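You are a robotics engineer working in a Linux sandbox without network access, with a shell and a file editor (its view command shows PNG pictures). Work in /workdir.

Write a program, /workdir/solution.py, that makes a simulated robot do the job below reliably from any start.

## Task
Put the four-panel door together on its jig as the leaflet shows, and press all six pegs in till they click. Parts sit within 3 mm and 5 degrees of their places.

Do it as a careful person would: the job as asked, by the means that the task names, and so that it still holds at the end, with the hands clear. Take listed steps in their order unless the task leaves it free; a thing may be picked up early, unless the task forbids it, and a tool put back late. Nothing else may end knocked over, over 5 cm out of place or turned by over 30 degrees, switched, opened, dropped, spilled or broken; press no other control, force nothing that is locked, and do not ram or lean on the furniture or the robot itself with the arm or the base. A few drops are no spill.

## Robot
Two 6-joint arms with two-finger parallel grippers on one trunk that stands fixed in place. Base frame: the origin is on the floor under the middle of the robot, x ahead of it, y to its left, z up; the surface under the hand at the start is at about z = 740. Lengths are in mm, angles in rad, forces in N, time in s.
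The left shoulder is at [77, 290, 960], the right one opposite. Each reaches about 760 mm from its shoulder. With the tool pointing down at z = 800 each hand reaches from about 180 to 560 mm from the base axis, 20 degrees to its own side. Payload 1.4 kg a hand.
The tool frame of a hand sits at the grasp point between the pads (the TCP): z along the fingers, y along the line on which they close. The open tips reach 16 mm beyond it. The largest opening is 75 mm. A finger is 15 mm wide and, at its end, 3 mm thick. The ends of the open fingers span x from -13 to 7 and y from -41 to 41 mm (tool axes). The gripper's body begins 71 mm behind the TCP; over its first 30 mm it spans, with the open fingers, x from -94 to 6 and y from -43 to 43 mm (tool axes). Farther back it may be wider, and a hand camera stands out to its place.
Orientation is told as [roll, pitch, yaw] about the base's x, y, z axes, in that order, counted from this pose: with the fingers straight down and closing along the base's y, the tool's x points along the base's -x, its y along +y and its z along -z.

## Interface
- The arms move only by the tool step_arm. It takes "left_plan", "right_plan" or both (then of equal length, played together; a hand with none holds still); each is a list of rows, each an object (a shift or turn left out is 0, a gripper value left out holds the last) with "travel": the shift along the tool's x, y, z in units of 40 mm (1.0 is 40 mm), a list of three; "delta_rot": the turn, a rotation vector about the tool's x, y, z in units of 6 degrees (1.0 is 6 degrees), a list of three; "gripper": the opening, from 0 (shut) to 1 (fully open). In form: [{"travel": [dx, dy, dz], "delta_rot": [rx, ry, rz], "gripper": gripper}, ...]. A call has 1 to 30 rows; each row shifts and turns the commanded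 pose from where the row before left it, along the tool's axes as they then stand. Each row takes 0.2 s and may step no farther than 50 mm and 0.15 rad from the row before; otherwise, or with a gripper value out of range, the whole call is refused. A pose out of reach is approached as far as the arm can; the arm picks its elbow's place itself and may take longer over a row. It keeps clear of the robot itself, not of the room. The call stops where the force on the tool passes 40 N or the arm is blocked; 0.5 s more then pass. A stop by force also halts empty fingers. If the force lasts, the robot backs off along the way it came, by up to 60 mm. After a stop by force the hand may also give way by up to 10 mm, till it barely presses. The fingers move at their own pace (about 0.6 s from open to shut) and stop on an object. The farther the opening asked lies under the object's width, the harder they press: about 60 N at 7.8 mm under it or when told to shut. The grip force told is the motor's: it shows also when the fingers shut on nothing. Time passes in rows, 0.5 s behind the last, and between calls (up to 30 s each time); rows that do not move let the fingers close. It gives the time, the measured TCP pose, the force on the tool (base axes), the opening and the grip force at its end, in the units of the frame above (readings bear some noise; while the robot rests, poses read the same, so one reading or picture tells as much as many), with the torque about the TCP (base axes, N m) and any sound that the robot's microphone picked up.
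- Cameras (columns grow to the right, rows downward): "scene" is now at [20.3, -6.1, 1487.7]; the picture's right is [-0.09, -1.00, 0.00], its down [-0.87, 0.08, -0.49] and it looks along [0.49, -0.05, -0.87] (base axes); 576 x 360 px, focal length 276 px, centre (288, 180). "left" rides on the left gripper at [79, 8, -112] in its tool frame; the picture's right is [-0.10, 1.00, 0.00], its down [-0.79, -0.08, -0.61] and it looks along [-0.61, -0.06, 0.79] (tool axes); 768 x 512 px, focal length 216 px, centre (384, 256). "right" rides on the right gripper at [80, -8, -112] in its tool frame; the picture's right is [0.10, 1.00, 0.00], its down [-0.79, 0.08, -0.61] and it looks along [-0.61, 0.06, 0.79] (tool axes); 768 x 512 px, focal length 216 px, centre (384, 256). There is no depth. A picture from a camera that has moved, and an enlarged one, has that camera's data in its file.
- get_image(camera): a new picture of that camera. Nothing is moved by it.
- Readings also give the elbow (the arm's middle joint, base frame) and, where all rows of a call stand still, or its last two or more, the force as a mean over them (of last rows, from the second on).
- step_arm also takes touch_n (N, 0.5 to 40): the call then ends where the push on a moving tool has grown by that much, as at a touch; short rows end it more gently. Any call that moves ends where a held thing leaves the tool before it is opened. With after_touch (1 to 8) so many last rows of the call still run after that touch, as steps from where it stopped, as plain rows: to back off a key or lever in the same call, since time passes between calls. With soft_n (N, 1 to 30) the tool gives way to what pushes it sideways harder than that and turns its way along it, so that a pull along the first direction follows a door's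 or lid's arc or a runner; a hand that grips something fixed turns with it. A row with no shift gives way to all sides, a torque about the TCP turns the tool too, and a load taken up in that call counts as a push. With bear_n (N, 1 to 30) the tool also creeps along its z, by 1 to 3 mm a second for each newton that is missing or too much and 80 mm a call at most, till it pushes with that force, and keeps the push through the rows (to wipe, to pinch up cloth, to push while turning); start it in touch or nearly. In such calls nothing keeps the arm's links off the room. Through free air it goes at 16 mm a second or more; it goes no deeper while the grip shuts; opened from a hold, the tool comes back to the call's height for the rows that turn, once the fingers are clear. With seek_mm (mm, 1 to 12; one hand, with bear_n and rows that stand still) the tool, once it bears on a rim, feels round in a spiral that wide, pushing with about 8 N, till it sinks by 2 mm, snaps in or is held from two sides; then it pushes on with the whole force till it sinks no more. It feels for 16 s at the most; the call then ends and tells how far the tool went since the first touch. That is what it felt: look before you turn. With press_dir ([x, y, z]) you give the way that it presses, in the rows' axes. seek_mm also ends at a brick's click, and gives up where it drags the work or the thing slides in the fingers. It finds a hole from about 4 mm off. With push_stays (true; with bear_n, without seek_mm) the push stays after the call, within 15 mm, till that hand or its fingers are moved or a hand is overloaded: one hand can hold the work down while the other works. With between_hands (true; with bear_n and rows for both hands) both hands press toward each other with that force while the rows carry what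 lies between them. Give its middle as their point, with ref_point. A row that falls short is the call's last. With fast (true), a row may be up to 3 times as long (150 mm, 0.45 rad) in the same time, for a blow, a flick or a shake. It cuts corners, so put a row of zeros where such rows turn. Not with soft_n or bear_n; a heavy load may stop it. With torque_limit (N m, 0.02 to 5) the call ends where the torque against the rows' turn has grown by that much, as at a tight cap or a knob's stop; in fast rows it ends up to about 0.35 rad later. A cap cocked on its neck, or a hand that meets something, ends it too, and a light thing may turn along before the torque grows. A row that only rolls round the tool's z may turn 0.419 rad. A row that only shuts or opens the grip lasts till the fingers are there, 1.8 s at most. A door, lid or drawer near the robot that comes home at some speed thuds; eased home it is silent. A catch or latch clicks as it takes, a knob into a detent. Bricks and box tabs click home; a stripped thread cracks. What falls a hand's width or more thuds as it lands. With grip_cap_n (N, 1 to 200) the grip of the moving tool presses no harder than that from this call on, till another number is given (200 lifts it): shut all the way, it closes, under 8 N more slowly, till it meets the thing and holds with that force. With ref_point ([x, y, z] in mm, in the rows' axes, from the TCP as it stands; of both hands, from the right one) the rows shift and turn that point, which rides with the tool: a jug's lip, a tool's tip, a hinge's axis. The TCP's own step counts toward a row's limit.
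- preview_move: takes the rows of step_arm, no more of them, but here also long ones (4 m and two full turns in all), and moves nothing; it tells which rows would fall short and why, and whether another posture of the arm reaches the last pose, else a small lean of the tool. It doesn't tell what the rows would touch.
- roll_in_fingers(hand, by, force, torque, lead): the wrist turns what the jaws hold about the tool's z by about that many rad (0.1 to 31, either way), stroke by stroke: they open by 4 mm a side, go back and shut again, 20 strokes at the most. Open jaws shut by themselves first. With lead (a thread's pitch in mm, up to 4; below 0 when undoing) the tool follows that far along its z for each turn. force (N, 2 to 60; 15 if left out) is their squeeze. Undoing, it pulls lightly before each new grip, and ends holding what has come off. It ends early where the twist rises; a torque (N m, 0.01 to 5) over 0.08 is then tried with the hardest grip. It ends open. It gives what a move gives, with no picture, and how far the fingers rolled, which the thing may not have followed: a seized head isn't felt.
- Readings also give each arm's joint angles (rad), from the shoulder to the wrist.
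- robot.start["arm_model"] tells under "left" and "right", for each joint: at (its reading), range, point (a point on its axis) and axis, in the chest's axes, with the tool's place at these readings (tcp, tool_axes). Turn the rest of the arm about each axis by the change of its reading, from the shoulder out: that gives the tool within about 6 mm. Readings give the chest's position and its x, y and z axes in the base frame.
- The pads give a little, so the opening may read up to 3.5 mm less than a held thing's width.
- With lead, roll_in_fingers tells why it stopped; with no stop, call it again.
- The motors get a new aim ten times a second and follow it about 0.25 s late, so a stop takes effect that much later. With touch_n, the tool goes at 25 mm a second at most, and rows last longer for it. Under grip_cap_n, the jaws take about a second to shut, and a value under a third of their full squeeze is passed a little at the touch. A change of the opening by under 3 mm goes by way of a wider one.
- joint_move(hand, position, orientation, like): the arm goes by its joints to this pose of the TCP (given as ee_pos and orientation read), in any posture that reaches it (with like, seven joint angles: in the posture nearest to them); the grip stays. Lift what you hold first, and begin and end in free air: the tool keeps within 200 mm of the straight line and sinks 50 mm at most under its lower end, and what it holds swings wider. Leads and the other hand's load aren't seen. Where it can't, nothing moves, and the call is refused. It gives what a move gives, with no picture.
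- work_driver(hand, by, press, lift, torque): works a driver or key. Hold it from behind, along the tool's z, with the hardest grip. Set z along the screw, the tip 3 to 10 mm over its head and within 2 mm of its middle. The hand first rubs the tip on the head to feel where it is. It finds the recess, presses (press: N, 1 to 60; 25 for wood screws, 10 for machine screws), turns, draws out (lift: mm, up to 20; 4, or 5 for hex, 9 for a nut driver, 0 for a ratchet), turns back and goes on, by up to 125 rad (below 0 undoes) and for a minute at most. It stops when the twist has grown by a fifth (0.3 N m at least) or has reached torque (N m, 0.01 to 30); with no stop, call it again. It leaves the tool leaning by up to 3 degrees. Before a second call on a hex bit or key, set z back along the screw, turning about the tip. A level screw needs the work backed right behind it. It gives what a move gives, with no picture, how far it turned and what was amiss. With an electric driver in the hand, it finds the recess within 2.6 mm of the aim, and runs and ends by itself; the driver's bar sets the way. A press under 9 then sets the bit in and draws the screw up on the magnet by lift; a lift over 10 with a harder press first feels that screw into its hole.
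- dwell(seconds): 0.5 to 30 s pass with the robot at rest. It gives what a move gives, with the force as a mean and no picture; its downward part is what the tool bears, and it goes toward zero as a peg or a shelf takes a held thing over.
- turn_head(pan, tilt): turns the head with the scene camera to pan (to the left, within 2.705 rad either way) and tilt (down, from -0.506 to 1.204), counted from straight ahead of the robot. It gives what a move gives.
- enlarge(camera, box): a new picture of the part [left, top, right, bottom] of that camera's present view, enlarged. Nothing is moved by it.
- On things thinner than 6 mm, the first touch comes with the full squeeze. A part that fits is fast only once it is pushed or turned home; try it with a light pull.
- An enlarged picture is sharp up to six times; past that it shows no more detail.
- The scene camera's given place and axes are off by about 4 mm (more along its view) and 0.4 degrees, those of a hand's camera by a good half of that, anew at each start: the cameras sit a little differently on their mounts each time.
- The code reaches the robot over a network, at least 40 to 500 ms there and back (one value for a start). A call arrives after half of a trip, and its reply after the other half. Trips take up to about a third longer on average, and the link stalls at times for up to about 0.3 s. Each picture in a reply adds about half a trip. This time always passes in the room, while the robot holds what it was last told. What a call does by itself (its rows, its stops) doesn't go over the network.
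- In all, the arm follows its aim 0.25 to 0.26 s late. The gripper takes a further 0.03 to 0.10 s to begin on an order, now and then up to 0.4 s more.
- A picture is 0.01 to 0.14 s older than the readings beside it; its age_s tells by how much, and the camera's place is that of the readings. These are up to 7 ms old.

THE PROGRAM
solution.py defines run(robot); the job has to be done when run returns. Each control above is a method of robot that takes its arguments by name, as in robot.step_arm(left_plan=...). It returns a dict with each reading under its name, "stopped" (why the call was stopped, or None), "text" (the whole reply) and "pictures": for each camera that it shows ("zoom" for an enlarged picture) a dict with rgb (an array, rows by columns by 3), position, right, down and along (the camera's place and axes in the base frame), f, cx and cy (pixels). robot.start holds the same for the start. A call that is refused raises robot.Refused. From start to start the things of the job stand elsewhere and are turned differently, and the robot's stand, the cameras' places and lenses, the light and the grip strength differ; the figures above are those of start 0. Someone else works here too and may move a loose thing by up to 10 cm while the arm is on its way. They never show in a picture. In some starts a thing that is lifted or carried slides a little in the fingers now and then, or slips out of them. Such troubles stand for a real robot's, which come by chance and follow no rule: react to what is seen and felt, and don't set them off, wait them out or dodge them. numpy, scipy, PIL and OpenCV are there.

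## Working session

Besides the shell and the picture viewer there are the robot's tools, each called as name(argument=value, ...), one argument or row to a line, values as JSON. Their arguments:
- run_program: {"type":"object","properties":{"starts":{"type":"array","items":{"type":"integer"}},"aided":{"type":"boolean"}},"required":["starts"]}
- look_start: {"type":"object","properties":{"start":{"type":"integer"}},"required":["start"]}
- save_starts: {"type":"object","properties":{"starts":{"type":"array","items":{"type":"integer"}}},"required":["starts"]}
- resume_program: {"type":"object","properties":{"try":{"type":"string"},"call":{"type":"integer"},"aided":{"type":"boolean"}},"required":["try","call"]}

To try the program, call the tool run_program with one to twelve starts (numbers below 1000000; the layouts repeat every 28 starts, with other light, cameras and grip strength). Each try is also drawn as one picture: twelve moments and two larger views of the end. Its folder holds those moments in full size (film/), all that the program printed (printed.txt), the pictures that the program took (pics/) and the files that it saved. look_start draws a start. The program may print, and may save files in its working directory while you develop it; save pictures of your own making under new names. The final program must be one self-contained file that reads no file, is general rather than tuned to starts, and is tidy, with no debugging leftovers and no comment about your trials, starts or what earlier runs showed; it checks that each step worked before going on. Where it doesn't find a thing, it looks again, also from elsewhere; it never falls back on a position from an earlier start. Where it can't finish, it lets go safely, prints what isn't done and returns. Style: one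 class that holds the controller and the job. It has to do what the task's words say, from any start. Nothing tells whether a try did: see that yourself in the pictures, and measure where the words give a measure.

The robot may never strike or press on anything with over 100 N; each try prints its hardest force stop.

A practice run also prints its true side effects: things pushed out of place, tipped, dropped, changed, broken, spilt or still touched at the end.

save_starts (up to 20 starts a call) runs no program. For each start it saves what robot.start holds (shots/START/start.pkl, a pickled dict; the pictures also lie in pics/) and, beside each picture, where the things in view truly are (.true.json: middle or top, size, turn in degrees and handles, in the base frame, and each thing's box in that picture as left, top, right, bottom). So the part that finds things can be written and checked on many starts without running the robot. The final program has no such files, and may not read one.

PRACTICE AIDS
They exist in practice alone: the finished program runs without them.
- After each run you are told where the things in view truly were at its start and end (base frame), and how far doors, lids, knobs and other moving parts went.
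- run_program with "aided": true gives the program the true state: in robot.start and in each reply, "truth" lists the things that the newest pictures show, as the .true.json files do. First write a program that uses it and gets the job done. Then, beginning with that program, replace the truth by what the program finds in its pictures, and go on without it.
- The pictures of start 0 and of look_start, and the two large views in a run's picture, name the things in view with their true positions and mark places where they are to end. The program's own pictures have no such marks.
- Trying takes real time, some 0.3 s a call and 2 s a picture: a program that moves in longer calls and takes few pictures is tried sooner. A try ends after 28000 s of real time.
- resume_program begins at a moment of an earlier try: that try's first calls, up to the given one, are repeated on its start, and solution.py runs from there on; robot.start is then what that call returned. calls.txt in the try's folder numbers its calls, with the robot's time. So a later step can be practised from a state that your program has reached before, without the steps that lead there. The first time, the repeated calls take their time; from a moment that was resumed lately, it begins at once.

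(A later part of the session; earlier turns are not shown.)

```bash
cd /workdir && cat src/20_vision.py src/30_kin.py
```

```text
    # ---------------------------------------------------------------- fitting pictures

    @staticmethod
    def camera_pose(picture):
        T = np.eye(4)
        T[:3, :3] = Rotation.from_matrix(
            np.stack([picture[k] for k in ("right", "down", "along")], 1)).as_matrix()
        T[:3, 3] = picture["position"]
        return T

    @staticmethod
    def project(picture, camera, points):
        p = (np.asarray(points, float) - camera[:3, 3]) @ camera[:3, :3]
        return p[..., :2] / np.maximum(p[..., 2:], 1) * picture["f"] + (picture["cx"], picture["cy"])

    @staticmethod
    def rays(picture, camera, pixels):
        d = (np.asarray(pixels, float) - (picture["cx"], picture["cy"])) / picture["f"]
        return np.concatenate([d, np.ones_like(d[..., :1])], -1) @ camera[:3, :3].T

    @staticmethod
    def sample(image, pixels):
        """Image values at pixel positions of any array shape."""
        at = (np.asarray(pixels) - .5).astype(np.float32).reshape(-1, 2)
        grid = np.resize(at, (len(at) // 1024 + 1, 1024, 2))
        out = cv2.remap(image, grid, None, cv2.INTER_LINEAR, borderMode=cv2.BORDER_REPLICATE)
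        return out.reshape(-1, *image.shape[2:])[:len(at)].reshape(*np.shape(pixels)[:-1], *image.shape[2:])

    @staticmethod
    def chroma(rgb):
        log = np.log(np.maximum(rgb, 0) + 2)
        return np.stack([log[..., 0] - log[..., 1], log[..., 2] - log[..., 1], log[..., 1]], -1)

    @staticmethod
    def mismatch(colour, material):
        """Squared distance of a chroma from a material's."""
        return (((colour[..., :2] - COLOUR[material, :2]) / SPREAD[material]) ** 2).sum(-1)

    def colour_cast(self, rgb):
        """Channel gains that bring the table, the largest greenish area, to its own colour."""
        colour = self.chroma(cv2.blur(rgb, (5, 5)).astype(np.float32))[::3, ::3].reshape(-1, 3)
        colour = colour[(colour[:, 2] > 4.0) & (colour[:, 2] < 5.45)]
        green = colour[(colour[:, 0] + .6 * colour[:, 1] < -.09) & (colour[:, 0] < .06)]
        a, b = np.median(green[:, :2], 0) - COLOUR[TABLE, :2] if len(green) > 100 else (0, 0)
        return np.exp([-a, 0, -b]).astype(np.float32)

    @staticmethod
    def cast(origin, directions, things):
        """Depth, material, face normal and owner of what each ray meets first."""
        with np.errstate(divide="ignore", invalid="ignore"):
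            depth = np.where(directions[:, 2] < 0, (TABLE_Z - origin[2]) / directions[:, 2], 1e5)
            material, owner = np.full(len(depth), TABLE), np.full(len(depth), -1)
            normal = np.tile([0., 0, 1], (len(depth), 1))
            along = unit(directions)
            for index, thing in enumerate(things):
                form = SHAPES[thing.kind]
                corners = apply(thing.pose, form.corners) - origin
                middle = corners.mean(0)
                size = ((corners - middle) ** 2).sum(1).max()
                near = np.flatnonzero(middle @ middle - (along @ middle) ** 2 < size)
                for plane, stuff in zip(form.planes @ inv(thing.pose), form.materials):
                    rate = directions[near] @ plane[:, :3].T
                    t = -(plane[:, :3] @ origin + plane[:, 3]) / rate
                    entries = np.where(rate < 0, t, -np.inf)
                    enter, leave = entries.max(1), np.where(rate >= 0, t, np.inf).min(1)
                    hit = (enter < leave) & (enter > 0) & (enter < depth[near])
                    at = near[hit]
                    depth[at], material[at], owner[at] = enter[hit], stuff, index
                    normal[at] = unit(plane[entries[hit].argmax(1), :3])
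        return depth, material, normal, owner

    @staticmethod
    def peg_outline(peg, eye):
        """Points and directions along both sides of a peg and round its ends."""
        axis, rows = peg.pose[:3, 2], []
        sides = [(h, a) for h in np.arange(4, PEG_LENGTH - 3, 1.3) for a in (0, np.pi)]
        ends = [(h, sign * a) for h, sign in ((PEG_ROUND, -1), (PEG_LENGTH - PEG_ROUND, 1)) for a in np.linspace(.5, 2.64, 11)]
        for height, angle in sides + ends:
            view = unit(peg.pose[:3, 3] + axis * height - eye)
            side = unit(np.cross(axis, view))
            out = side * np.cos(angle) + np.cross(view, side) * np.sin(angle)
            rim = unit(out - axis * (out @ axis)) * (PEG_RADIUS - PEG_ROUND) + out * PEG_ROUND
            rows.append(np.r_[peg.pose[:3, 3] + axis * height + rim, np.cross(view, out)])
        return np.array(rows)

    def expected_edges(self, picture, camera, things, tracked):
        """The edge points of the tracked things that should show, and what lies on either side."""
        eye, rows = camera[:3, 3], []
        for index, thing in enumerate(things):
            if not any(thing is t for t in tracked):
                continue
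            form, R = SHAPES[thing.kind], thing.pose[:3, :3]
            if thing.kind == "peg":
                outline = self.peg_outline(thing, eye)
                rows.append(np.c_[outline, np.tile([index, PEG], (len(outline), 1))])
                continue
            view = apply(inv(thing.pose), eye) - form.edges[:, :3]
            facing = ((view * form.edges[:, 6:9]).sum(1) > 0) | ((view * form.edges[:, 9:]).sum(1) > 0)
            for part, inner in ((form.edges[facing], -1), (form.rims, HOLE)):
                rows.append(np.c_[apply(thing.pose, part[:, :3]), part[:, 3:6] @ R.T,
                                  np.tile([index, inner], (len(part), 1))])
        rows = np.vstack(rows)
        pixel = self.project(picture, camera, rows[:, :3])
        depth = (rows[:, :3] - eye) @ camera[:3, 2]
        size = np.array(picture["rgb"].shape[1::-1])
        keep = (depth > 30) & (pixel > 5).all(1) & (pixel < size - 5).all(1)
        rows, pixel, depth = rows[keep], pixel[keep], depth[keep]
        point, owner, inner = rows[:, :3], rows[:, 6].astype(int), rows[:, 7].astype(int)
        along = self.project(picture, camera, point + .1 * rows[:, 3:6]) - pixel
        across = unit(along)[:, ::-1] * (1, -1)
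        step = (.5 * picture["f"] / depth)[:, None] * across
        hits = [self.cast(eye, self.rays(picture, camera, pixel + s * step), things) for s in (-1, 1)]
        (d0, m0, n0, o0), (d1, m1, n1, o1) = hits
        own0, own1 = (o0 == owner) & (abs(d0 - depth) < 4), (o1 == owner) & (abs(d1 - depth) < 4)
        shows = (own0 | own1) & (np.minimum(d0, d1) > depth - 3)
        shows = np.where(inner == PEG, np.minimum(d0, d1) > depth - 4.5, shows)
        m0, m1 = np.where(inner == PEG, PEG, m0), np.where(inner == HOLE, HOLE, m1)
        m0, m1 = np.where(inner == HOLE, WOOD, m0), np.where((inner == HOLE) & ~own0, WOOD, m1)
        slope = n1[:, 2] - n0[:, 2]
        keep = shows & (m0 != GRIPPER) & (m1 != GRIPPER) & ((m0 != m1) | (abs(slope) > .5))
        keep &= (np.linalg.norm(along, axis=1) * depth / picture["f"] > .03) & (np.maximum(d0, d1) < 3e3)
        keep &= (m0 != m1) | (m0 == WOOD) | (m0 == ORANGE) | (m0 == RACK)
        step_up = COLOUR[m1, 2] - COLOUR[m0, 2] + .45 * slope
        return SimpleNamespace(point=point[keep], pixel=pixel[keep], across=across[keep], owner=owner[keep],
                               before=m0[keep], after=m1[keep], step=step_up[keep])

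    def match_edges(self, picture, edges, reach):
        """Offset of each expected edge along its normal, and the trust in it."""
        pitch = max(1.0, reach / 10)
        image = cv2.GaussianBlur(picture["image"], (0, 0), .7 * pitch)
        offsets = np.arange(-round(reach / pitch) - 4, round(reach / pitch) + 5) * pitch
        line = edges.pixel[:, None] + offsets[None, :, None] * edges.across[:, None]
        aside = edges.across[:, None, ::-1] * (1, -1) * 1.3 * pitch
        profile = sum(self.sample(image, line + k * aside) for k in (-1, 0, 1)) / 3
        opponent = profile @ np.array([[.33, 2.5, 0], [.34, -2.5, -1.5], [.33, 0, 1.5]], np.float32)
        slope = np.linalg.norm(opponent[:, 4:-2] - opponent[:, 2:-4], axis=-1)
        left, peak, right = slope[:, :-2], slope[:, 1:-1], slope[:, 2:]
        before = self.chroma(profile[:, :-8] + profile[:, 1:-7] + profile[:, 2:-6])
        after = self.chroma(profile[:, 6:-2] + profile[:, 7:-1] + profile[:, 8:])
        crease = (edges.before == edges.after)[:, None]
        rise = after[..., 2] - before[..., 2]
        cost = self.mismatch(before, edges.before[:, None]) + self.mismatch(after, edges.after[:, None])
        shade = ((rise - edges.step[:, None]) / .35) ** 2
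        cost += 20 * (crease & (rise * np.sign(edges.step[:, None]) < .07))
        contrast = peak / (profile[:, 4:-4].mean(-1) + 15)
        score = 2 * np.log(contrast + 1e-3) - (cost + shade) / 2 - 1.5 * (offsets[4:-4] / reach) ** 2
        score[(peak < left) | (peak < right)] = -1e3
        best = np.arange(len(score)), score.argmax(1)
        bend = np.minimum(left[best] + right[best] - 2 * peak[best], -1e-3)
        offset = offsets[4:-4][best[1]] + pitch * np.clip((left[best] - right[best]) / (2 * bend), -.5, .5)
        trust = np.clip(contrast[best] / .15 - .25, 0, 1) * np.clip((16 - cost[best] - np.minimum(shade[best], 4)) / 8, 0, 1)
        return offset, trust * (score[best] > -100) * np.where(crease[:, 0], .5, 1)

    def likeness(self, picture, blur):
        """One map for each material: how much each pixel looks like it."""
        colour = self.chroma(cv2.GaussianBlur(picture["image"], (0, 0), 1.0))
        maps = np.stack([np.exp(-self.mismatch(colour, m) / 2 - ((colour[..., 2] - 4.9 - COLOUR[m, 2]) / .45) ** 2 / 2)
                         / SPREAD[m].prod() for m in range(len(COLOUR))], -1)
        maps[..., HOLE] = 0
        maps[..., WOOD] += maps[..., FENCE]
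        maps[..., FENCE] = 0
        maps /= maps.sum(-1, keepdims=True) + .5
        maps[..., FENCE] = maps[..., WOOD]
        return cv2.GaussianBlur(maps.astype(np.float32), (0, 0), blur)

    def aim_roughly(self, picture, camera, things, tracked, pivot, span):
        """Turn the camera about the pivot, up to span rad, till the outlines fall into place."""
        edges = self.expected_edges(picture, camera, things, tracked)
        pick = np.flatnonzero((edges.before != edges.after) & (edges.after != HOLE))
        if len(pick) < 20:
            return camera
        pick = pick[::len(pick) // 300 + 1]
        point, across = edges.point[pick], edges.across[pick]
        for width, blur in ((span, 2.5), (span / 4, 1.5)):
            maps = self.likeness(picture, blur)
            height, length = maps.shape[:2]
            steps = np.linspace(-width, width, 15)
            turns = np.array(list(itertools.product(steps, steps, steps[1::2])))
            local = np.einsum("kji,nj->kni", Rotation.from_rotvec(turns).as_matrix(), point - pivot) + pivot
            pixel, score = self.project(picture, camera, local), 0
            for side, own, other in ((-1, edges.before, edges.after), (1, edges.after, edges.before)):
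                at = np.clip(pixel + side * 1.6 * blur * across, 0, (length - 1, height - 1)).astype(int)
                score += (maps[at[..., 1], at[..., 0], own[pick]] - maps[at[..., 1], at[..., 0], other[pick]]).mean(1)
            best = turns[np.argmax(score - .03 * ((turns / span) ** 2).sum(1))]
            camera = pose(pivot, best) @ pose(-pivot) @ camera
        return camera

    def fit(self, pictures, camera, doubt, things, tracked, reaches=(12, 6, 3, 2)):
        """Refine the camera and the tracked things; each gets the share of its edges that was found.

        doubt is a square root of the camera's covariance (mm and rad, base axes). A thing's own doubt
        is in its own axes, or None where it is known. Things that ride on the hand follow the camera.
        """
        free = [t for t in tracked if t.doubt is not None]
        scale = block_diag(doubt, *[t.doubt for t in free])
        total, H = np.zeros(len(scale)), np.eye(len(scale))
        for reach in reaches:
            found = []
            for picture in pictures:
                edges = self.expected_edges(picture, camera, things, tracked)
                if len(edges.point):
                    span = reach * max(1, picture.get("zoom", 1) ** .7)
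                    offset, edges.trust = self.match_edges(picture, edges, span)
                    edges.target = (edges.pixel * edges.across).sum(1) + offset
                    edges.local = np.array([apply(inv(t.pose), edges.point) for t in things])[
                        edges.owner, np.arange(len(offset))]
                    edges.picture, edges.noise = picture, span / reach * .5
                    found.append(edges)
            if not found:
                break
            for tight in (.7, .5, .35, .3):
                H, g = np.eye(len(scale)), -total
                for edges in found:
                    J, edges.error = self.edge_errors(edges, camera, things, free)
                    weight = edges.trust / (1 + (edges.error / (2 * edges.noise * reach * tight)) ** 2) ** 2
                    J = J @ scale
                    H += J.T @ (J * weight[:, None]) / (2 * edges.noise) ** 2
                    g -= J.T @ (weight * edges.error) / (2 * edges.noise) ** 2
                step = np.linalg.solve(H, g)
                total, change = total + step, scale @ step
                shift = moved(camera, change[:6]) @ inv(camera)
                camera = shift @ camera
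                for k, thing in enumerate(free, 1):
                    thing.pose = thing.pose @ pose(change[6 * k:6 * k + 3], change[6 * k + 3:6 * k + 6])
                for thing in things:
                    if thing.rides:
                        thing.pose = shift @ thing.pose
        spread = np.sqrt(np.diag(scale @ np.linalg.solve(H, scale.T)))
        for k, thing in enumerate(free, 1):
            thing.spread = spread[6 * k:6 * k + 6]
        for index, thing in enumerate(things):
            good = [((abs(e.error) < 2.5 * e.noise) & (e.trust > .2))[(e.owner == index) & (e.before != e.after)]
                    for e in found]
            thing.shown, thing.found = sum(len(k) for k in good), sum(int(k.sum()) for k in good)
        return SimpleNamespace(camera=camera, spread=spread[:6], edges=found)

    def edge_errors(self, edges, camera, things, free):
        """Distances of the model's edge points from the picture's edges, and their derivatives."""
        poses = np.array([t.pose for t in things])[edges.owner]
        arm = np.einsum("nij,nj->ni", poses[:, :3, :3], edges.local) + poses[:, :3, 3] - camera[:3, 3]
        p = arm @ camera[:3, :3]
        lateral = (edges.across * p[:, :2]).sum(1) / p[:, 2]
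        picture = edges.picture
        error = lateral * picture["f"] + edges.across @ (picture["cx"], picture["cy"]) - edges.target
        pull = (np.c_[edges.across, -lateral] * picture["f"] / p[:, 2:]) @ camera[:3, :3].T
        J = np.zeros((len(arm), 6 + 6 * len(free)))
        still = ~np.array([t.rides for t in things])[edges.owner]
        J[:, :6] = -np.c_[pull, np.cross(arm, pull)] * still[:, None]
        for k, thing in enumerate(free, 1):
            own = edges.owner == next(i for i, t in enumerate(things) if t is thing)
            push = pull[own] @ thing.pose[:3, :3]
            J[own, 6 * k:6 * k + 6] = np.c_[push, np.cross(edges.local[own], push)]
        return J, error

    # ---------------------------------------------------------------- arm geometry

    @staticmethod
    def forward(arm, q):
        """TCP pose at joint angles q."""
        s = arm.side
        steps = (pose(arm.base, (0, 0, s * q[0])), pose((SHOULDER, 0, 0), (0, q[1], 0)),
                 pose((0, 0, UPPER_ARM), (0, q[2] - KINK, 0)), pose((0, 0, FOREARM), (0, q[3] + KINK, 0)),
                 pose((0, 0, WRIST_LINK), (s * (q[4] - np.pi / 2), 0, 0)), pose(turn=(0, 0, s * q[5])), pose(TOOL))
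        return np.linalg.multi_dot(steps)

    def jacobian(self, arm, q):
        here = self.forward(arm, q)
        return np.array([twist(here, self.forward(arm, q + d)) for d in np.eye(6) * 1e-4]).T * 1e4

    @staticmethod
    def joints(arm, T, offset=0):
        """Joint angles for TCP poses, and how far (rad) they stay from the arm's limits."""
        s = arm.side
        wrist = T[..., :3, 3] - T[..., :3, :3] @ TOOL - arm.base
        azimuth = np.arctan2(wrist[..., 1], wrist[..., 0])
        c, n = np.cos(azimuth)[..., None], np.sin(azimuth)[..., None]
        ahead, aside, above = c * T[..., 0, :3] + n * T[..., 1, :3], c * T[..., 1, :3] - n * T[..., 0, :3], T[..., 2, :3]
        lean = np.arctan2(ahead[..., 2], above[..., 2]) % (2 * np.pi)
        across = np.cos(lean)[..., None] * ahead - np.sin(lean)[..., None] * above
        out = np.hypot(wrist[..., 0], wrist[..., 1]) - SHOULDER - WRIST_LINK * np.sin(lean)
        up = wrist[..., 2] - WRIST_LINK * np.cos(lean)
        span = np.hypot(out, up)
        bend = np.arccos(np.clip((span ** 2 - UPPER_ARM ** 2 - FOREARM ** 2) / (2 * UPPER_ARM * FOREARM), -1, 1))
        lift = np.arctan2(out, up) - np.arctan2(FOREARM * np.sin(bend), UPPER_ARM + FOREARM * np.cos(bend))
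        q = np.stack([s * azimuth, lift, bend + KINK, lean - lift - bend - KINK,
                      np.arccos(np.clip(s * aside[..., 2], -1, 1)), s * np.arctan2(-across[..., 1], across[..., 0])], -1)
        room = np.minimum(q - offset - arm.limits[:, 0], arm.limits[:, 1] - q + offset).min(-1)
        balls = np.einsum("...ij,mj->...mi", T[..., :3, :3], BALLS[:, :3]) + T[..., None, :3, 3]
        balls[..., 1] = abs(balls[..., 1])
        stand = (np.linalg.norm(np.maximum(balls - STAND, 0), axis=-1) - BALLS[:, 3]).min(-1) - 6
        return q, np.minimum(room, np.minimum(UPPER_ARM + FOREARM - span, stand) / 150)
```

```bash
cd /workdir && cat src/40_motion.py src/50_look.py
```

```text
    def error_basis(self, arm, read, travelled):
        """How the offsets of the tool, the joints and the base show at the TCP."""
        q = self.joints(arm, read)[0]
        J, R = self.jacobian(arm, q), read[:3, :3]
        basis = np.c_[block_diag(1.5 * R, .01 * R), JOINT_OFFSET * J, .015 * J[:, 1:4] * np.sin(np.cumsum(q[1:4])),
                      .002 * J * np.clip(arm.slack + (q - arm.q) / BACKLASH, -1, 1), np.diag([8, 8, 1.5, .003, .006, .006])]
        return SimpleNamespace(q=q, basis=basis, local=.003 * J, travelled=travelled)

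    def hand_error(self, arm, read):
        """Mean and covariance of the twist from a read pose to the true one, learnt from the looks."""
        looks = arm.looks[-30:]
        ahead = np.linalg.norm(twist(arm.read, read) * LEVER)
        points = looks + [self.error_basis(arm, read, arm.travelled + ahead)]
        basis, local = np.vstack([p.basis for p in points]), np.vstack([p.local for p in points])
        q, way = np.array([p.q for p in points]), np.array([p.travelled for p in points])
        alike = np.exp(-((q[:, None] - q) ** 2).sum(-1) / (2 * .5 ** 2))
        recent = np.exp(-abs(way[:, None] - way) / 200)
        K = basis @ basis.T + local @ local.T * np.kron(alike, np.ones((6, 6)))
        K += np.kron(recent + .003 * np.eye(len(points)), np.diag([1, 1, .7, .004, .004, .004]) ** 2)
        if not looks:
            return np.zeros(6), K
        gain = np.linalg.solve(K[:-6, :-6], K[:-6, -6:]).T
        return gain @ np.concatenate([p.error for p in looks]), K[-6:, -6:] - gain @ K[:-6, -6:]

    def tool(self, arm):
        """Where the TCP truly is."""
        return moved(arm.read, self.hand_error(arm, arm.read)[0])

    def aim(self, arm, goal):
        """The pose to be read when the TCP is truly at the goal."""
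        read = goal
        for _ in range(3):
            read = moved(goal, -self.hand_error(arm, read)[0])
        return read

    # ---------------------------------------------------------------- moving

    def play(self, arm, poses, grip=None, **options):
        """Send commanded poses, a row each. Returns the reply of the last call."""
        rows, last = [], arm.command
        for T in poses:
            start, change = last, twist(last, T)
            count = int(max(np.linalg.norm(change[:3]) / 48, np.linalg.norm(change[3:]) / .145)) + 1
            for k in range(1, count + 1):
                step, last = inv(last) @ moved(start, change * k / count), moved(start, change * k / count)
                rows.append({"travel": (step[:3, 3] / 40).tolist(),
                             "delta_rot": (Rotation.from_matrix(step[:3, :3]).as_rotvec(degrees=True) / 6).tolist()})
        if grip is not None:
            rows[0]["gripper"] = float(np.clip(grip / 75, 0, 1))
        for k in range(0, len(rows), 30):
            reply = self.note(self.robot.step_arm(**{arm.name + "_plan": rows[k:k + 30]}, **options))
            if reply["stopped"]:
                arm.command = arm.read.copy()
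                if arm.held and "left the tool" in reply["stopped"]:
                    self.lose(arm)
                return reply
        arm.command = last
        return reply

    def forget(self, part):
        """Give up what is known of a thing, so that the next survey searches for it."""
        self.things = self.without(part)
        if part.kind in GRASPS:
            self.lost.append(part)

    def lose(self, arm):
        """Take note that a thing is no longer between the fingers."""
        part, arm.held = arm.held, None
        part.pose = self.tool(arm) @ arm.grasp
        self.trace("lost", part)
        self.forget(part)
        raise Setback("the %s slipped out of the %s hand" % (part.kind, arm.name))

    @staticmethod
    def burden(q):
        """How much the joints' lag is scaled in a posture: the shoulder's grows as the arm reaches out."""
        return np.array([1, max(np.sin(np.cumsum(q[1:4]) - (0, KINK, 0)) @ (.88, .5, .13), .5), 1, 1, 1, 1])

    def follow(self, arm, path, free=True, **options):
        """Lead the joints along a path, ahead of their friction. In free air their lag is learnt."""
        rest, poses, joint = arm.q, [], np.arange(6)
        for q in path:
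            turns = abs(q - rest) > LEAST_TURN
            arm.way, rest = np.where(turns, q > rest, arm.way), np.where(turns, q, rest)
            poses.append(self.forward(arm, q + arm.lag[arm.way, joint] * self.burden(q)))
        far, arm.parked = abs(rest - arm.q) > .01, False
        reply = self.play(arm, poses, **options)
        miss = np.linalg.norm(twist(arm.read, self.forward(arm, path[-1])) * LEVER)
        if reply["stopped"] or miss > (45 if free else 75):
            raise Setback("the %s arm was held up" % arm.name)
        if free and miss < 20:
            arm.lag[arm.way, joint] += .4 * far * (path[-1] - arm.q) / self.burden(arm.q)
            arm.lag = np.clip(arm.lag, LAG - .018, LAG + .018)
        return reply

    def line(self, arm, start, end, stride):
        """Joint angles along the straight line between two read poses, easing in at the end."""
        change = twist(start, end)
        length = np.linalg.norm(change * LEVER * (1, 1, 1, 2, 2, 2))
        shares = np.linspace(0, 1, int(length / stride) + 2)[1:]
        if length * shares[0] > 8:
            shares = np.insert(shares, -1, 1 - 3 / length)
        return [self.joints(arm, moved(start, change * share))[0] for share in shares]

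    def glide(self, arm, *goals, stride=20, **options):
        """Move in straight lines through true poses."""
        stops = [arm.read] + [self.aim(arm, goal) for goal in goals]
        return self.follow(arm, [q for a, b in zip(stops, stops[1:]) for q in self.line(arm, a, b, stride)], **options)

    def settle(self, arm, goal, within=1.0, tries=4):
        """Nudge the TCP till it rests at a true pose. Returns how far off it stays."""
        target = self.aim(arm, goal)
        for _ in range(tries):
            if not within < np.linalg.norm(twist(arm.read, target) * LEVER) < 10:
                break
            self.play(arm, [moved(arm.command, twist(arm.read, target))])
        return np.linalg.norm(twist(arm.read, target) * LEVER)

    def bearing(self, arm, goal, force, point):
        """The pose to aim for so that the springy joints, held back at the goal, bear on a point with this force."""
        J = self.jacobian(arm, arm.q)
        return moved(goal, J @ (J.T @ np.r_[force, np.cross(point - goal[:3, 3], force)] / STIFFNESS))

    def press(self, arm, force):
        """Bear straight down with this force, by the joints' own springiness."""
        q = arm.q - force * self.jacobian(arm, arm.q)[2] / STIFFNESS
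        self.play(arm, [self.forward(arm, q + .7 * arm.lag[(q > arm.q).astype(int), np.arange(6)])] * 2)

    def cruising(self, arm, T):
        """The pose lifted till the hand and what it holds pass over everything on the table."""
        hangs = T[2, 3] - apply(T @ arm.grasp, SHAPES[arm.held.kind].corners)[:, 2].min() if arm.held else 0
        return self.raised(arm, T, CRUISE_Z + max(hangs - 25, 0))

    def raised(self, arm, T, z):
        """The pose lifted to a height, drawn toward the arm's base where it would be out of reach."""
        T = moved(T, [0, 0, max(z - T[2, 3], 0)])
        inward = unit((arm.base - T[:3, 3]) * (1, 1, 0))
        options = [moved(T, inward * d) for d in range(0, 90, 6)]
        return max(options, key=lambda option: min(self.joints(arm, option)[1], .06))

    def above(self, arm, goal, height):
        """A true pose within reach, so much higher than the goal."""
        read = self.aim(arm, goal)
        return moved(goal, self.raised(arm, read, read[2, 3] + height)[:3, 3] - read[:3, 3])

    def travel(self, arm, goal, grip=None):
        """Go to a true pose over everything that lies on the table."""
        target = self.aim(arm, goal)
        up, over = self.cruising(arm, arm.read), self.cruising(arm, target)
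        a, b = self.joints(arm, up)[0], self.joints(arm, over)[0]
        count = int(max(abs(b - a) / (.07, .08, .1, .1, .1, .13))) + 1
        swing = [self.forward(arm, a + (b - a) * k / count) for k in range(1, count + 1)]
        path = (self.line(arm, arm.read, up, 25) + [self.joints(arm, self.cruising(arm, T))[0] for T in swing]
                + self.line(arm, over, target, 20))
        return self.follow(arm, path, grip=grip)

    def set_grip(self, arm, width, **options):
        return self.play(arm, [arm.command], grip=width, **options)

    def park(self, arm):
        """Move a hand out of the head's view. What it holds stays low over the table."""
        low = moved(grasp_pose(300, -arm.side * 500, arm.side * .1, .8), (0, 0, CRUISE_Z - 20))
        self.travel(arm, low if arm.held else pose((190, -arm.side * 520, 1000)) @ DOWN)
        arm.parked = True

    # ---------------------------------------------------------------- looking

    def picture(self, name, whole=None, camera=None, around=None, zoom=1):
        """A new picture, or an enlarged one of the part of a whole picture around a point."""
        if whole is None:
            picture = dict(self.robot.get_image(camera=name)["pictures"][name])
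        else:
            size = np.array(whole["rgb"].shape[1::-1])
            corner = np.clip(self.project(whole, camera, around) - size / zoom / 2, 0, size - size / zoom)
            reply = self.robot.enlarge(camera=name, box=np.r_[corner, corner + size / zoom].tolist())
            picture = dict(reply["pictures"]["zoom"], zoom=zoom)
        picture["image"] = picture["rgb"].astype(np.float32) * self.gains[name]
        return picture

    def eye_from_fingertips(self, arm):
        """Where the hand's camera sits on the tool, by how it sees the open fingertips; None if unclear."""
        picture = self.picture(arm.name, self.robot.start["pictures"][arm.name], arm.mount, (6, 0, 10), 4)
        ys, zs = np.arange(-11, 11, .15), np.arange(2, 30, .15)
        A, b = np.zeros((3, 3)), np.zeros(3)
        for side in (-1, 1):
            tip = np.array([6.2, side * (arm.width / 2 + 1.65), 15.3])
            grid = np.stack(np.broadcast_arrays(tip[0], tip[1] + ys[None], zs[:, None]), -1)
            patch = self.sample(picture["image"], self.project(picture, arm.mount, grid))
            patch = cv2.GaussianBlur(patch, (0, 0), 1.5).mean(-1)
            ground, finger = np.median(patch[-20:]), np.percentile(patch[:20], 8)
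            labels = cv2.connectedComponents((patch < (ground + finger) / 2).astype(np.uint8))[1]
            if finger > .8 * ground or not labels[0].any():
                return None
            rows, columns = np.nonzero(labels == np.bincount(labels[0][labels[0] > 0]).argmax())
            end = rows > rows.max() - 12
            if not 120 < end.sum() < 360 or rows.max() > len(zs) - 20:
                return None
            ray = unit((tip[0], tip[1] + ys[columns[end]].mean(), zs[np.sort(rows)[-8]]) - arm.mount[:3, 3])
            A += np.eye(3) - np.outer(ray, ray)
            b += tip - ray * (ray @ tip)
        eye = np.linalg.solve(A, b)
        return eye if np.linalg.norm(eye - arm.mount[:3, 3]) < 10 else None

    def calibrate(self, arm):
        """Place the hand's camera, from two views of the fingertips that agree."""
        eyes = []
        for k in range(8):
            self.travel(arm, pose((200 + 30 * (k % 2), -arm.side * (300 + 25 * k), 980)) @ DOWN, grip=75)
            eye = self.eye_from_fingertips(arm)
            if eye is not None:
                alike = [other for other in eyes if np.linalg.norm(other - eye) < .8]
                eyes.append(eye)
                if alike:
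                    eyes = [eye, alike[0]]
                    break
        self.trace("eyes", k, np.array(eyes).reshape(-1, 3) - arm.mount[:3, 3])
        if eyes:
            arm.mount[:3, 3] = np.median(eyes, 0)
        self.park(arm)

    @staticmethod
    def hand(arm, tool, rides=True):
        """The fingers and the gripper's body, which hide part of every view."""
        jaw = pose((0, arm.width / 2, 0))
        return [thing("finger", tool @ jaw, rides=rides), thing("palm", tool, rides=rides),
                thing("finger", tool @ np.diag([1.0, -1, 1, 1]) @ jaw, rides=rides)]

    @staticmethod
    def doubt_of(t):
        """How a thing that is looked for may have moved."""
        if t.kind == "peg":
            return PINCHED if t.rides else STANDS
        return HELD if t.rides else LEANS if t.fallen else SWINGS if t.kind == "rail" and t.placed else TOUCHED

    def look(self, arm, targets=(), around=None, zoom=3, learn=True):
        """Locate the hand, what it holds and the things near it. Returns the TCP's pose, or None."""
        error, covariance = self.hand_error(arm, arm.read)
        tool = moved(arm.read, error)
        lever = np.eye(6)
        lever[:3, 3:] = np.cross(tool[:3, :3] @ arm.mount[:3, 3], np.eye(3))
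        doubt = lever @ np.linalg.cholesky(covariance + np.diag([1, 1, 1, .004, .004, .004]) ** 2)
        if arm.held:
            arm.held.pose = tool @ arm.grasp
        pictures = [self.picture(arm.name)]
        if around is not None:
            pictures.append(self.picture(arm.name, pictures[0], tool @ arm.mount, around, zoom))
        near = [t for t in self.things if np.linalg.norm(t.pose[:2, 3] - tool[:2, 3]) < (420 if t.doubt is None else 300)]
        before = [(t.pose, t.doubt) for t in near]
        rough = np.sqrt(covariance.diagonal()[3:].max())
        for span in (0, .05) if rough < .015 else (.14 if rough > .03 else .05,):
            camera = tool @ arm.mount
            for t, (T, own) in zip(near, before):
                sought = any(t is k for k in targets) or t.rides and t.kind != "peg"
                t.pose, t.doubt = T, self.doubt_of(t) if sought else None if t.rides else own
            scene = near + self.hand(arm, tool)
            if span:
                camera = self.aim_roughly(pictures[0], camera, scene, [t for t in near if not t.rides], tool[:3, 3], span)
                for t in scene:
                    t.pose = camera @ inv(tool @ arm.mount) @ t.pose if t.rides else t.pose
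            result = self.fit(pictures, camera, doubt * (2 if span else 1), scene, near,
                              (12, 8, 5, 3, 2) if span else (12, 6, 3, 2) if targets else (7, 4, 2))
            sure = [t for t in near if t.found > .38 * t.shown and not t.rides]
            worked = sum(t.found for t in sure) > max(40, .35 * sum(t.shown for t in near if not t.rides))
            if worked and all(self.seen(t) or t.shown < 20 for t in targets):
                break
        self.trace("look", arm, pictures, result, near, worked, twist(tool, result.camera @ inv(arm.mount)))
        for t, (T, own) in zip(near, before):
            wanted = t.rides or any(t is k for k in targets)
            wanted |= not t.placed and np.linalg.norm(T[:2, 3] - tool[:2, 3]) < 170
            t.pose, t.doubt = t.pose if worked and wanted and self.seen(t) else T, own
        if not worked:
            return None
        tool = result.camera @ inv(arm.mount)
        if arm.held:
            arm.grasp = inv(tool) @ arm.held.pose if self.seen(arm.held) else arm.grasp
            arm.held.pose = tool @ arm.grasp
        if learn:
            arm.looks.append(self.error_basis(arm, arm.read, arm.travelled))
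            arm.looks[-1].error = twist(arm.read, tool)
        return tool

    @staticmethod
    def seen(t):
        """Whether the last fit found a thing where it was looked for."""
        return t.found >= 10 and t.found > .5 * t.shown
```

```bash
cd /workdir && cat src/55_survey.py src/60_plan.py
```

```text
    # ---------------------------------------------------------------- finding things

    @staticmethod
    def distance(kind, points):
        """Signed distance of points, in a thing's own axes, from its blocks."""
        planes, points = SHAPES[kind].planes, np.asarray(points)
        depths = planes[..., :3] @ points.reshape(-1, 3).T + planes[..., 3:]
        return depths.max(1).min(0).reshape(points.shape[:-1])

    def footprint(self, t, level=9):
        """Distance of each cell of the table's map from a thing."""
        local = apply(inv(t.pose), TABLE_MAP)
        local[..., 2] = level
        near = np.hypot(local[..., 0], local[..., 1]) < SHAPES[t.kind].radius + 40
        away = np.full(near.shape, 40.0)
        away[near] = self.distance(t.kind, local[near])
        return away

    def apart(self, a, b):
        """How far two things are from each other, as seen from above."""
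        local = apply(inv(flat(*b.pose[:2, 3], 0, yaw_of(b.pose))) @ a.pose, SHAPES[a.kind].edges[:, :3])
        local[:, 2] = 7
        return self.distance(b.kind, local).min()

    def without(self, *things):
        return [t for t in self.things if not any(t is other for other in things)]

    def map_table(self):
        """Enlarged pictures from the head, and how much each cell of the table's map looks like each material."""
        whole = self.picture("scene")
        camera = self.camera_pose(whole)
        tiles = [self.picture("scene", whole, camera, (x, y, TABLE_Z), 3)
                 for x, side in ((640, 480), (310, 440)) for y in (-side, 0, side)]
        for picture in [whole] + tiles:
            pixel = self.project(picture, camera, TABLE_MAP)
            inside = ((pixel > 2) & (pixel < np.array(picture["rgb"].shape[1::-1]) - 2)).all(-1)
            seen = self.sample(cv2.GaussianBlur(picture["image"], (0, 0), .7), pixel)
            image = seen if picture is whole else np.where(inside[..., None], seen, image)
        colour = self.chroma(image)
        image *= np.exp(4.9 - np.median(colour[..., 2][self.mismatch(colour, TABLE) < 2]))
        return SimpleNamespace(whole=whole, tiles=tiles, camera=camera, image=image, maps=self.likeness({"image": image}, .3))

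    def matches(self, kind, layers, yaws):
        """For each cell, how well a thing of this kind fits there, and at which yaw.

        Each layer is a map with the band of distances from the thing in which it should be high.
        """
        reach = int(SHAPES[kind].radius / CELL) + 8
        steps = np.arange(-reach, reach + 1) * CELL
        scores = []
        for yaw in yaws:
            score = 0
            for layer, level, low, high in layers:
                cells = np.stack(np.broadcast_arrays(steps[:, None], steps[None], level), -1)
                away = self.distance(kind, apply(flat(0, 0, 0, -yaw), cells))
                band = ((away > low) & (away < high)).astype(np.float32)
                score = score + cv2.filter2D(layer, -1, band / band.sum(), borderType=cv2.BORDER_CONSTANT)
            scores.append(score / len(layers))
        return np.max(scores, 0), np.asarray(yaws)[np.argmax(scores, 0)]

    def match_at(self, kind, score, yaw, doubt):
        cell = np.unravel_index(score.argmax(), score.shape)
        return thing(kind, flat(*TABLE_MAP[cell][:2], TABLE_Z, yaw[cell]), doubt)

    def find_fixtures(self, view):
        """The jig, the rack and the pegs that stand in it; None unless they show clearly."""
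        table, dark = view.maps[..., TABLE], view.maps[..., [MAT, RACK, PEG]].sum(-1)
        wood = view.maps[..., WOOD] + view.maps[..., ORANGE]
        score, yaw = self.matches("jig", [(dark + wood, 4, -np.inf, 0), (wood, 12, -np.inf, 0), (table, 4, 4, 14)],
                                  np.arange(-.6, .61, .05))
        jig = self.match_at("jig", score, yaw, TOUCHED)
        outside = self.footprint(jig, 4) > 6
        score, yaw = self.matches("rack", [(dark * outside, 9, -np.inf, 0), (table, 9, 7, 13)], np.arange(0, np.pi, .06))
        rack = self.match_at("rack", score, yaw, TOUCHED)
        self.fit(view.tiles, view.camera, np.zeros((6, 6)), [jig, rack], [jig, rack], (5, 3, 2))
        if not (self.seen(jig) and self.seen(rack)):
            return None
        jig.doubt, rack.doubt = None, RESTING
        pegs = [thing("peg", rack.pose @ flat((k - 2.5) * RACK_PITCH, 0, 4), STANDS / 2) for k in range(6)]
        return [jig, rack] + pegs

    def find_parts(self, view):
        """The missing parts that show on the map, lying flat on the table or the jig's board."""
        fixed, wanted = [t for t in self.things if not t.rides], {kind: self.missing(kind) for kind in GRASPS}
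        free = np.min([self.footprint(t, 14 if t is self.jig else 9) for t in fixed if t.kind != "peg"], 0) > 4
        board = self.footprint(self.jig, 4) < 8
        ground = view.maps[..., TABLE] + view.maps[..., MAT] * board
        wood = view.maps[..., WOOD] + view.maps[..., RACK] * ~board
        scores = {kind: self.matches(kind, [((view.maps[..., ORANGE] if kind == "panel" else wood) * free, 9, -np.inf, 1),
                                            (np.maximum(ground, .7 * ~free), 9, 8, 14)], np.arange(0, np.pi, np.pi / 48))
                  for kind in wanted if wanted[kind]}
        parts = []
        for _ in range(2 * sum(wanted.values())):
            kinds = [kind for kind in scores if sum(t.kind == kind for t in parts) < wanted[kind]]
            kind = max(kinds, key=lambda kind: scores[kind][0].max(), default=None)
            if kind is None or scores[kind][0].max() < .65:
                break
            part = self.match_at(kind, *scores[kind], TOUCHED)
            if self.distance("jig", apply(inv(self.jig.pose) @ part.pose, (0, 0, 4))) < 0:
                part.pose[2, 3], part.fallen = TABLE_Z + BOARD, True
            self.fit(view.tiles, view.camera, np.zeros((6, 6)), fixed + parts + [part], [part], (5, 3, 2))
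            self.trace("found", part, round(float(scores[kind][0].max()), 2), part.found, part.shown)
            taken = self.footprint(part) < 8
            for other in scores if self.seen(part) else [kind]:
                scores[other][0][taken] = 0
            if self.seen(part):
                part.doubt = RESTING
                parts.append(part)
        return parts

    def face_stile(self, view, stile):
        """Turn the stile's axes so that its holes, and so its groove, are at +x."""
        spots = np.array([(x, k * RAIL_PITCH + y, THICK) for x in (5.7, 7.7, 9.7) for y in (-2, 0, 2) for k in (-1, 0, 1)])
        shade = [0, 0]
        for tile in view.tiles:
            pixels = self.project(tile, view.camera, apply(stile.pose, [spots, spots * (-1, 1, 1)]))
            inside = ((pixels > 2) & (pixels < np.array(tile["rgb"].shape[1::-1]) - 2)).all((0, 2))
            shade += (self.sample(tile["image"], pixels).mean(-1) * inside).sum(1)
        if shade[1] < shade[0]:
            stile.pose = stile.pose @ flat(0, 0, 0, np.pi)

    def map_clutter(self, view):
        """Signed distance of each cell from whatever else stands about, and from the table's edge."""
        odd = self.mismatch(self.chroma(cv2.blur(view.image, (3, 3))), TABLE) > 2.5
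        known = [self.footprint(t, 4 if t.kind == "jig" else 9) for t in self.things if not t.rides]
        odd &= (np.min(known, 0) > 16) & (TABLE_MAP[..., 0] > 300)
        odd = cv2.morphologyEx(odd.astype(np.uint8), cv2.MORPH_CLOSE, np.ones((3, 3)))
        _, labels, stats, _ = cv2.connectedComponentsWithStats(cv2.morphologyEx(odd, cv2.MORPH_OPEN, np.ones((4, 4))))
        odd = ((stats[labels, cv2.CC_STAT_AREA] * CELL ** 2 > 3000) & (labels > 0)).astype(np.uint8)
        return CELL * (cv2.distanceTransform(1 - odd, cv2.DIST_L2, 5) - cv2.distanceTransform(odd, cv2.DIST_L2, 5))

    def ground(self, points, things):
        """The height of what lies under each of these points."""
        sky = points.mean(0) + (0, 0, 3e4)
        return sky[2] + self.cast(sky, points - sky, things)[0] * (points - sky)[:, 2]

    def rested(self, kind, x, y, yaw, things):
        """The pose in which a part, let down level, comes to rest on these things."""
        points = SHAPES[kind].edges[:, :3]
        least = self.ground(apply(flat(x, y, TABLE_Z, yaw), points), things) - points[:, 2]
        z, dx, dy = linprog((1, 0, 0), -np.c_[np.ones(len(points)), points[:, :2]], -least, bounds=(None, None)).x
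        return flat(x, y, z, yaw) @ pose(turn=np.arctan([dy, -dx, 0]))

    def lean_on(self, part, things, eye):
        """Move a part along the line of sight, which a picture leaves open, till it just touches what is under it."""
        shifts = np.arange(-15, 40)[:, None] * unit(eye - part.pose[:3, 3])
        points = apply(part.pose, SHAPES[part.kind].edges[::2, :3]) + shifts[:, None]
        gaps = [points[..., 2] - TABLE_Z] + [self.distance(t.kind, apply(inv(t.pose), points)) for t in things]
        part.pose = moved(part.pose, shifts[np.argmax(np.min(gaps, (0, 2)) > -1.5)])

    def search(self, view, lost, things):
        """Find a part about where it was lost, though it may lean or lie on these things; None if it doesn't show."""
        middle = np.r_[lost.pose[:2, 3], TABLE_Z + THICK]
        pictures = [self.picture("scene", view.whole, view.camera, middle, 3 if lost.kind == "stile" else 4)]
        near = [thing(t.kind, t.pose, RESTING) for t in things if np.linalg.norm(t.pose[:3, 3] - middle) < 380]

        def explained(extra, tracked, reaches):
            self.fit(pictures, view.camera, np.zeros((6, 6)), near + extra, tracked, reaches)
            for t in tracked:
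                t.doubt = None
            return sum(t.found for t in tracked)

        before, best, most = explained([], near, (5, 3, 2)), None, 20
        spread = np.linspace(0, 1, 300)[:, None] ** .7 * (40, 40, .6)
        for x, y, yaw in np.random.default_rng(self.surveys).normal((*middle[:2], yaw_of(lost.pose)), spread):
            part = thing(lost.kind, self.rested(lost.kind, x, y, yaw, near), LEANS * (2, 2, .5, 1, 1, 2))
            if explained([part], [part], (5, 3, 2)) > max(most, .6 * part.shown):
                self.lean_on(part, near, view.camera[:3, 3])
                gain = explained([part], near + [part], (2,)) - before
                if gain > max(most, .5 * part.shown):
                    best, most = part, gain
                    if gain > .85 * part.shown:
                        break
        self.trace("searched", lost, best, most, best and (best.found, best.shown))
        if best:
            best.fallen = apply(best.pose, SHAPES[best.kind].corners)[:, 2].max() > TABLE_Z + THICK + 5
            best.pose = best.pose if best.fallen else flat(*best.pose[:2, 3], TABLE_Z, yaw_of(best.pose))
            best.doubt = LEANS / 2 if best.fallen else RESTING
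        return best

    def place_fixtures(self, view):
        """Take note of where the jig and the rack stand. If one has moved, so has all that is on it."""
        found = self.find_fixtures(view)
        if not self.things and not found:
            raise Setback("the jig and the peg rack can't be made out")
        self.things = self.things or found
        self.jig, rack = self.things[:2]
        loads = [t for t in self.things if t.placed], [t for t in self.loose("peg") if self.apart(t, rack) < 0 and not t.rides]
        for old, new, load in zip(self.things, found or (), loads):
            T = new.pose @ flat(0, 0, 0, np.pi * (new.pose[:3, 0] @ old.pose[:3, 0] < 0))
            if np.linalg.norm(twist(old.pose, T) * LEVER) > 8:
                self.trace("MOVED", old.kind, twist(old.pose, T) * (1, 1, 1, 57, 57, 57))
                for t in load + [old]:
                    t.pose = T @ inv(old.pose) @ t.pose
                for arm in self.arms.values():
                    arm.oriented &= old is rack

    def missing(self, kind):
        return sum(slot[0] == kind for slot in SLOTS) - sum(t.kind == kind for t in self.things)

    def survey(self):
        """Look over the table, with the arms out of the way, for every part that isn't on the jig yet.

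        A part that may be hidden under a held or a fallen one is taken to lie where it lay.
        """
        for arm in self.arms.values():
            if not arm.parked:
                self.park(arm)
        self.note(self.robot.turn_head(pan=.12 * np.sin(2 * self.surveys), tilt=1.0 - .06 * np.sin(1.3 * self.surveys)))
        self.surveys += 1
        view = self.map_table()
        self.place_fixtures(view)
        for arm in self.arms.values():
            if arm.held:
                arm.held.pose = self.tool(arm) @ arm.grasp
        covers = self.lost + [t for t in self.things if t.rides or t.fallen]
        known = [t for kind in GRASPS for t in self.loose(kind) if all(self.apart(t, cover) > 60 for cover in covers)]
        self.things, fresh = self.without(*known), []
        for part in self.find_parts(view):
            same = [t for t in known if t.kind == part.kind and np.linalg.norm(t.pose[:3, 3] - part.pose[:3, 3]) < 6
                    and abs(np.sin(yaw_of(t.pose) - yaw_of(part.pose))) < .06]
            self.things += same[:1] or [part]
            fresh += [part] * (not same)
        for lost in self.lost:
            doubtful = [t for t in fresh if t.kind == lost.kind and min(self.apart(t, other) for other in self.without(t)) < 5]
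            if doubtful or self.missing(lost.kind):
                doubtful = doubtful[:1] * (not self.missing(lost.kind))
                part = self.search(view, (doubtful + [lost])[0], self.without(*doubtful))
                if part:
                    self.things, fresh = self.without(*doubtful) + [part], fresh + [part]
        self.lost = [lost for lost in self.lost if self.missing(lost.kind)]
        for part in fresh:
            if part.kind == "stile":
                self.face_stile(view, part)
        self.clutter = self.map_clutter(view)

    def read_grooves(self, arm, rail, tool, end):
        """Tell from the notches beside one of its tenons which sides of a rail are grooved; None if unclear."""
        camera = tool @ arm.mount
        picture = self.picture(arm.name, self.robot.start["pictures"][arm.name], camera, apply(rail.pose, (end * 55, 0, 9)), 5)
        ys, zs = np.arange(12.2, 16.1, .25), np.arange(15.5, 2, -.25)
        notches = []
        for side in (1, -1):
            face = np.stack(np.broadcast_arrays(end * 54.6, side * ys[None], zs[:, None]), -1)
            patch = self.sample(picture["image"], self.project(picture, camera, apply(rail.pose, face)))
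            shade = np.log(patch.reshape(len(zs), 2, -1, 3).mean(2) + 3)
            steps = shade[:-3] - shade[3:]
            notches.append(float(abs(2 * steps[4:-4] - steps[:-8] - steps[8:]).max()))
        self.trace("grooves", np.round(notches, 2).tolist())
        if max(notches) < .5 or any(.3 < notch < .5 for notch in notches):
            return None
        return int(notches[0] > .4) - int(notches[1] > .4)

    def inspect(self, rail):
        """Look at a rail's ends from close by. Returns whether it became clear which of its sides are grooved."""
        views = [(end, offset, tilt) for end in (1, -1) for offset in (45, 20, 70) for tilt in np.arange(0, .75, .1)]
        poses = np.array([grasp_pose(end * offset, 0, np.pi * (end > 0), tilt, 26) for end, offset, tilt in views])
        beyond = np.array([abs(apply(T, self.arms["left"].mount[:3, 3])[0]) for T in poses])
        room = np.array([self.room(arm, rail.pose @ poses) for arm in self.arms.values()])
        cost = abs(beyond - 150) / 20 + .15 / np.clip(room, .01, .3) + [(2 * (tilt - .3)) ** 2 for _, _, tilt in views]
        cost[(room < .05) | (self.clearance(rail.pose @ poses, 54, rail) < 6)] = np.inf
        for _ in range(4):
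            side, k = np.unravel_index(cost.argmin(), cost.shape)
            if not np.isfinite(cost[side, k]):
                break
            arm = self.arms[HANDS[side]]
            tool = self.approach(arm, rail, poses[k], 54, (45, 0))
            rail.groove = self.read_grooves(arm, rail, tool, views[k][0])
            if rail.groove is not None:
                return True
            cost[side] += [3 * (end == views[k][0]) for end, _, _ in views]
            cost[side, k] = np.inf
        return False

    # ---------------------------------------------------------------- planning

    def room(self, arm, poses):
        """How far the joints stay from their limits at true TCP poses."""
        return self.joints(arm, poses, self.joints(arm, self.tool(arm))[0] - arm.q)[1]

    def gaps(self, points, ignore=None):
        """Distance of points from the things on the table. Clutter is taken to rise from its rim."""
        gap = self.sample(self.clutter, (points - TABLE_MAP[0, 0])[..., 1::-1] / CELL + .5)
        gap = np.minimum(np.maximum(gap, .8 * gap + .6 * (points[..., 2] - TABLE_Z - 20)), 30)
        low = points[..., 2] < TABLE_Z + 70
        for t in self.things:
            kind = "room for a peg" if t.kind == "peg" else t.kind
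            reach = SHAPES[kind].radius + 30
            near = low & (abs(points[..., 1] - t.pose[1, 3]) < reach) & (abs(points[..., 0] - t.pose[0, 3]) < reach)
            if t is not ignore and not t.rides and near.any():
                gap[near] = np.minimum(gap[near], self.distance(kind, apply(inv(t.pose), points[near])))
        return gap

    def clearance(self, poses, opening, ignore=None, off_table=True, held=np.zeros((0, 3))):
        """The least room round the hand and points of what it holds. All but its body may be let near the table."""
        if not len(poses):
            return np.zeros(0)
        jaw = FINGER + (0, opening / 2, 0)
        points = np.tensordot(poses[:, :3, :3], np.vstack([held, jaw, jaw * (1, -1, 1), BODY]), (2, 1)).swapaxes(1, 2)
        points = points + poses[:, None, :3, 3]
        height = points[..., 2] - TABLE_Z
        height[:, :-len(BODY)] += 0 if off_table else 20
        gap = np.minimum(self.gaps(points, ignore), height)
        gap[:, -len(BODY):] -= 8
        return gap.min(1)

    def grasp_costs(self, part, places, spare=SPARE_OPENING, fine=False):
        """For each arm and grasp, the cost of holding the part at all these places; inf where it can't.

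        Fine work is dearer near the ends of an arm's reach.
        """
        ways = GRASPS[part.kind]
        poses = np.array(places)[:, None] @ ways.poses
        room = np.array([self.room(arm, poses).min(0) for arm in self.arms.values()])
        gap, reached = np.zeros(len(ways.cost)), room.max(0) > .05
        if reached.any():
            gap[reached] = np.min([self.clearance(T[reached], ways.width + spare, part) for T in poses], 0)
        cost = ways.cost + .15 / np.clip(room, .01, .3) + 4 / np.clip(gap, 1, 6) + 50 * fine * np.maximum(.2 - room, 0)
        return np.where((room > .05) & (gap > 2.5), cost, np.inf)

    @staticmethod
    def turns_for(part, y):
        """The turns, 0 or half round, in which a part may go into its place."""
        if part.kind == "stile":
            return [0]
        if part.kind == "rail":
            return [turn for turn, side in ((0, 1), (np.pi, -1)) if part.groove == -side * np.sign(y)]
        return [0, np.pi]

    def slot_costs(self, part, slots):
        """The cost of each arm and grasp for sliding a part in, by its place and its turn."""
        start, end = SLIDES[part.kind]
        unfit = np.where(GRASPS[part.kind].rakes, np.inf, 0)
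        return {(slot, turn): unfit + self.grasp_costs(
                    part, self.jig.pose @ flats((start, end, end), slot[2] + np.array([0, -4, 4]), BOARD, turn), 6, True)
                for slot in slots for turn in self.turns_for(part, slot[2])}

    def free_spots(self, part):
        """Poses on the open table, before the robot, where a part can be passed on or gripped anew."""
        size = SHAPES[part.kind].corners[:, :2].max(0) + 10
        outline = np.array([(x, y, 9, 1) for x, y in itertools.product(*(np.linspace(-s, s, int(s / 8) + 2) for s in size))])
        x, y, yaw = np.meshgrid(range(260, 581, 40), range(-560, 561, 40), np.arange(12) * np.pi / 6)
        spots = flats(x, y, TABLE_Z, yaw).reshape(-1, 4, 4)
        points = (spots @ outline.T).swapaxes(1, 2)[..., :3]
        aside = self.distance("room to work", apply(inv(self.jig.pose), points)).min(1) > 0
        return spots[aside & (self.gaps(points, part).min(1) > 12) & (points[..., 0].min(1) > 215)]

    def route(self, part, there):
        """The cheapest way of a part to a place, given the costs there, or to a spot where it is put down first."""
        arms, ways = list(self.arms.values()), GRASPS[part.kind].poses
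        here = self.grasp_costs(part, [part.pose])
        routes = [(here + cost, None, slot, turn) for (slot, turn), cost in there.items()]
        if there and np.isfinite(here.min()) and min(r[0].min() for r in routes) > 7:
            onward = np.min(list(there.values()), 0)
            spots = self.free_spots(part)
            reach = np.array([self.room(arm, spots[:, None] @ ways) for arm in arms]).swapaxes(0, 1)
            reach = np.where(reach > .05, .15 / np.clip(reach, .01, .3), np.inf)
            rough = (here + reach).min((1, 2)) + (onward + reach).min((1, 2))
            for spot in spots[np.argsort(rough + np.hypot(spots[:, 0, 3] - 350, spots[:, 1, 3]) / 400)[:20]]:
                cost = self.grasp_costs(part, [spot])
                routes.append((here + cost + (cost + onward).min() + 2, spot, None, 0))
        cost, spot, slot, turn = min(routes, key=lambda r: r[0].min(), default=(here + np.inf, None, None, 0))
        arm, way = np.unravel_index(cost.argmin(), cost.shape)
        return SimpleNamespace(part=part, cost=cost.min(), arm=arms[arm], grasp=ways[way], spot=spot, slot=slot, turn=turn)
```

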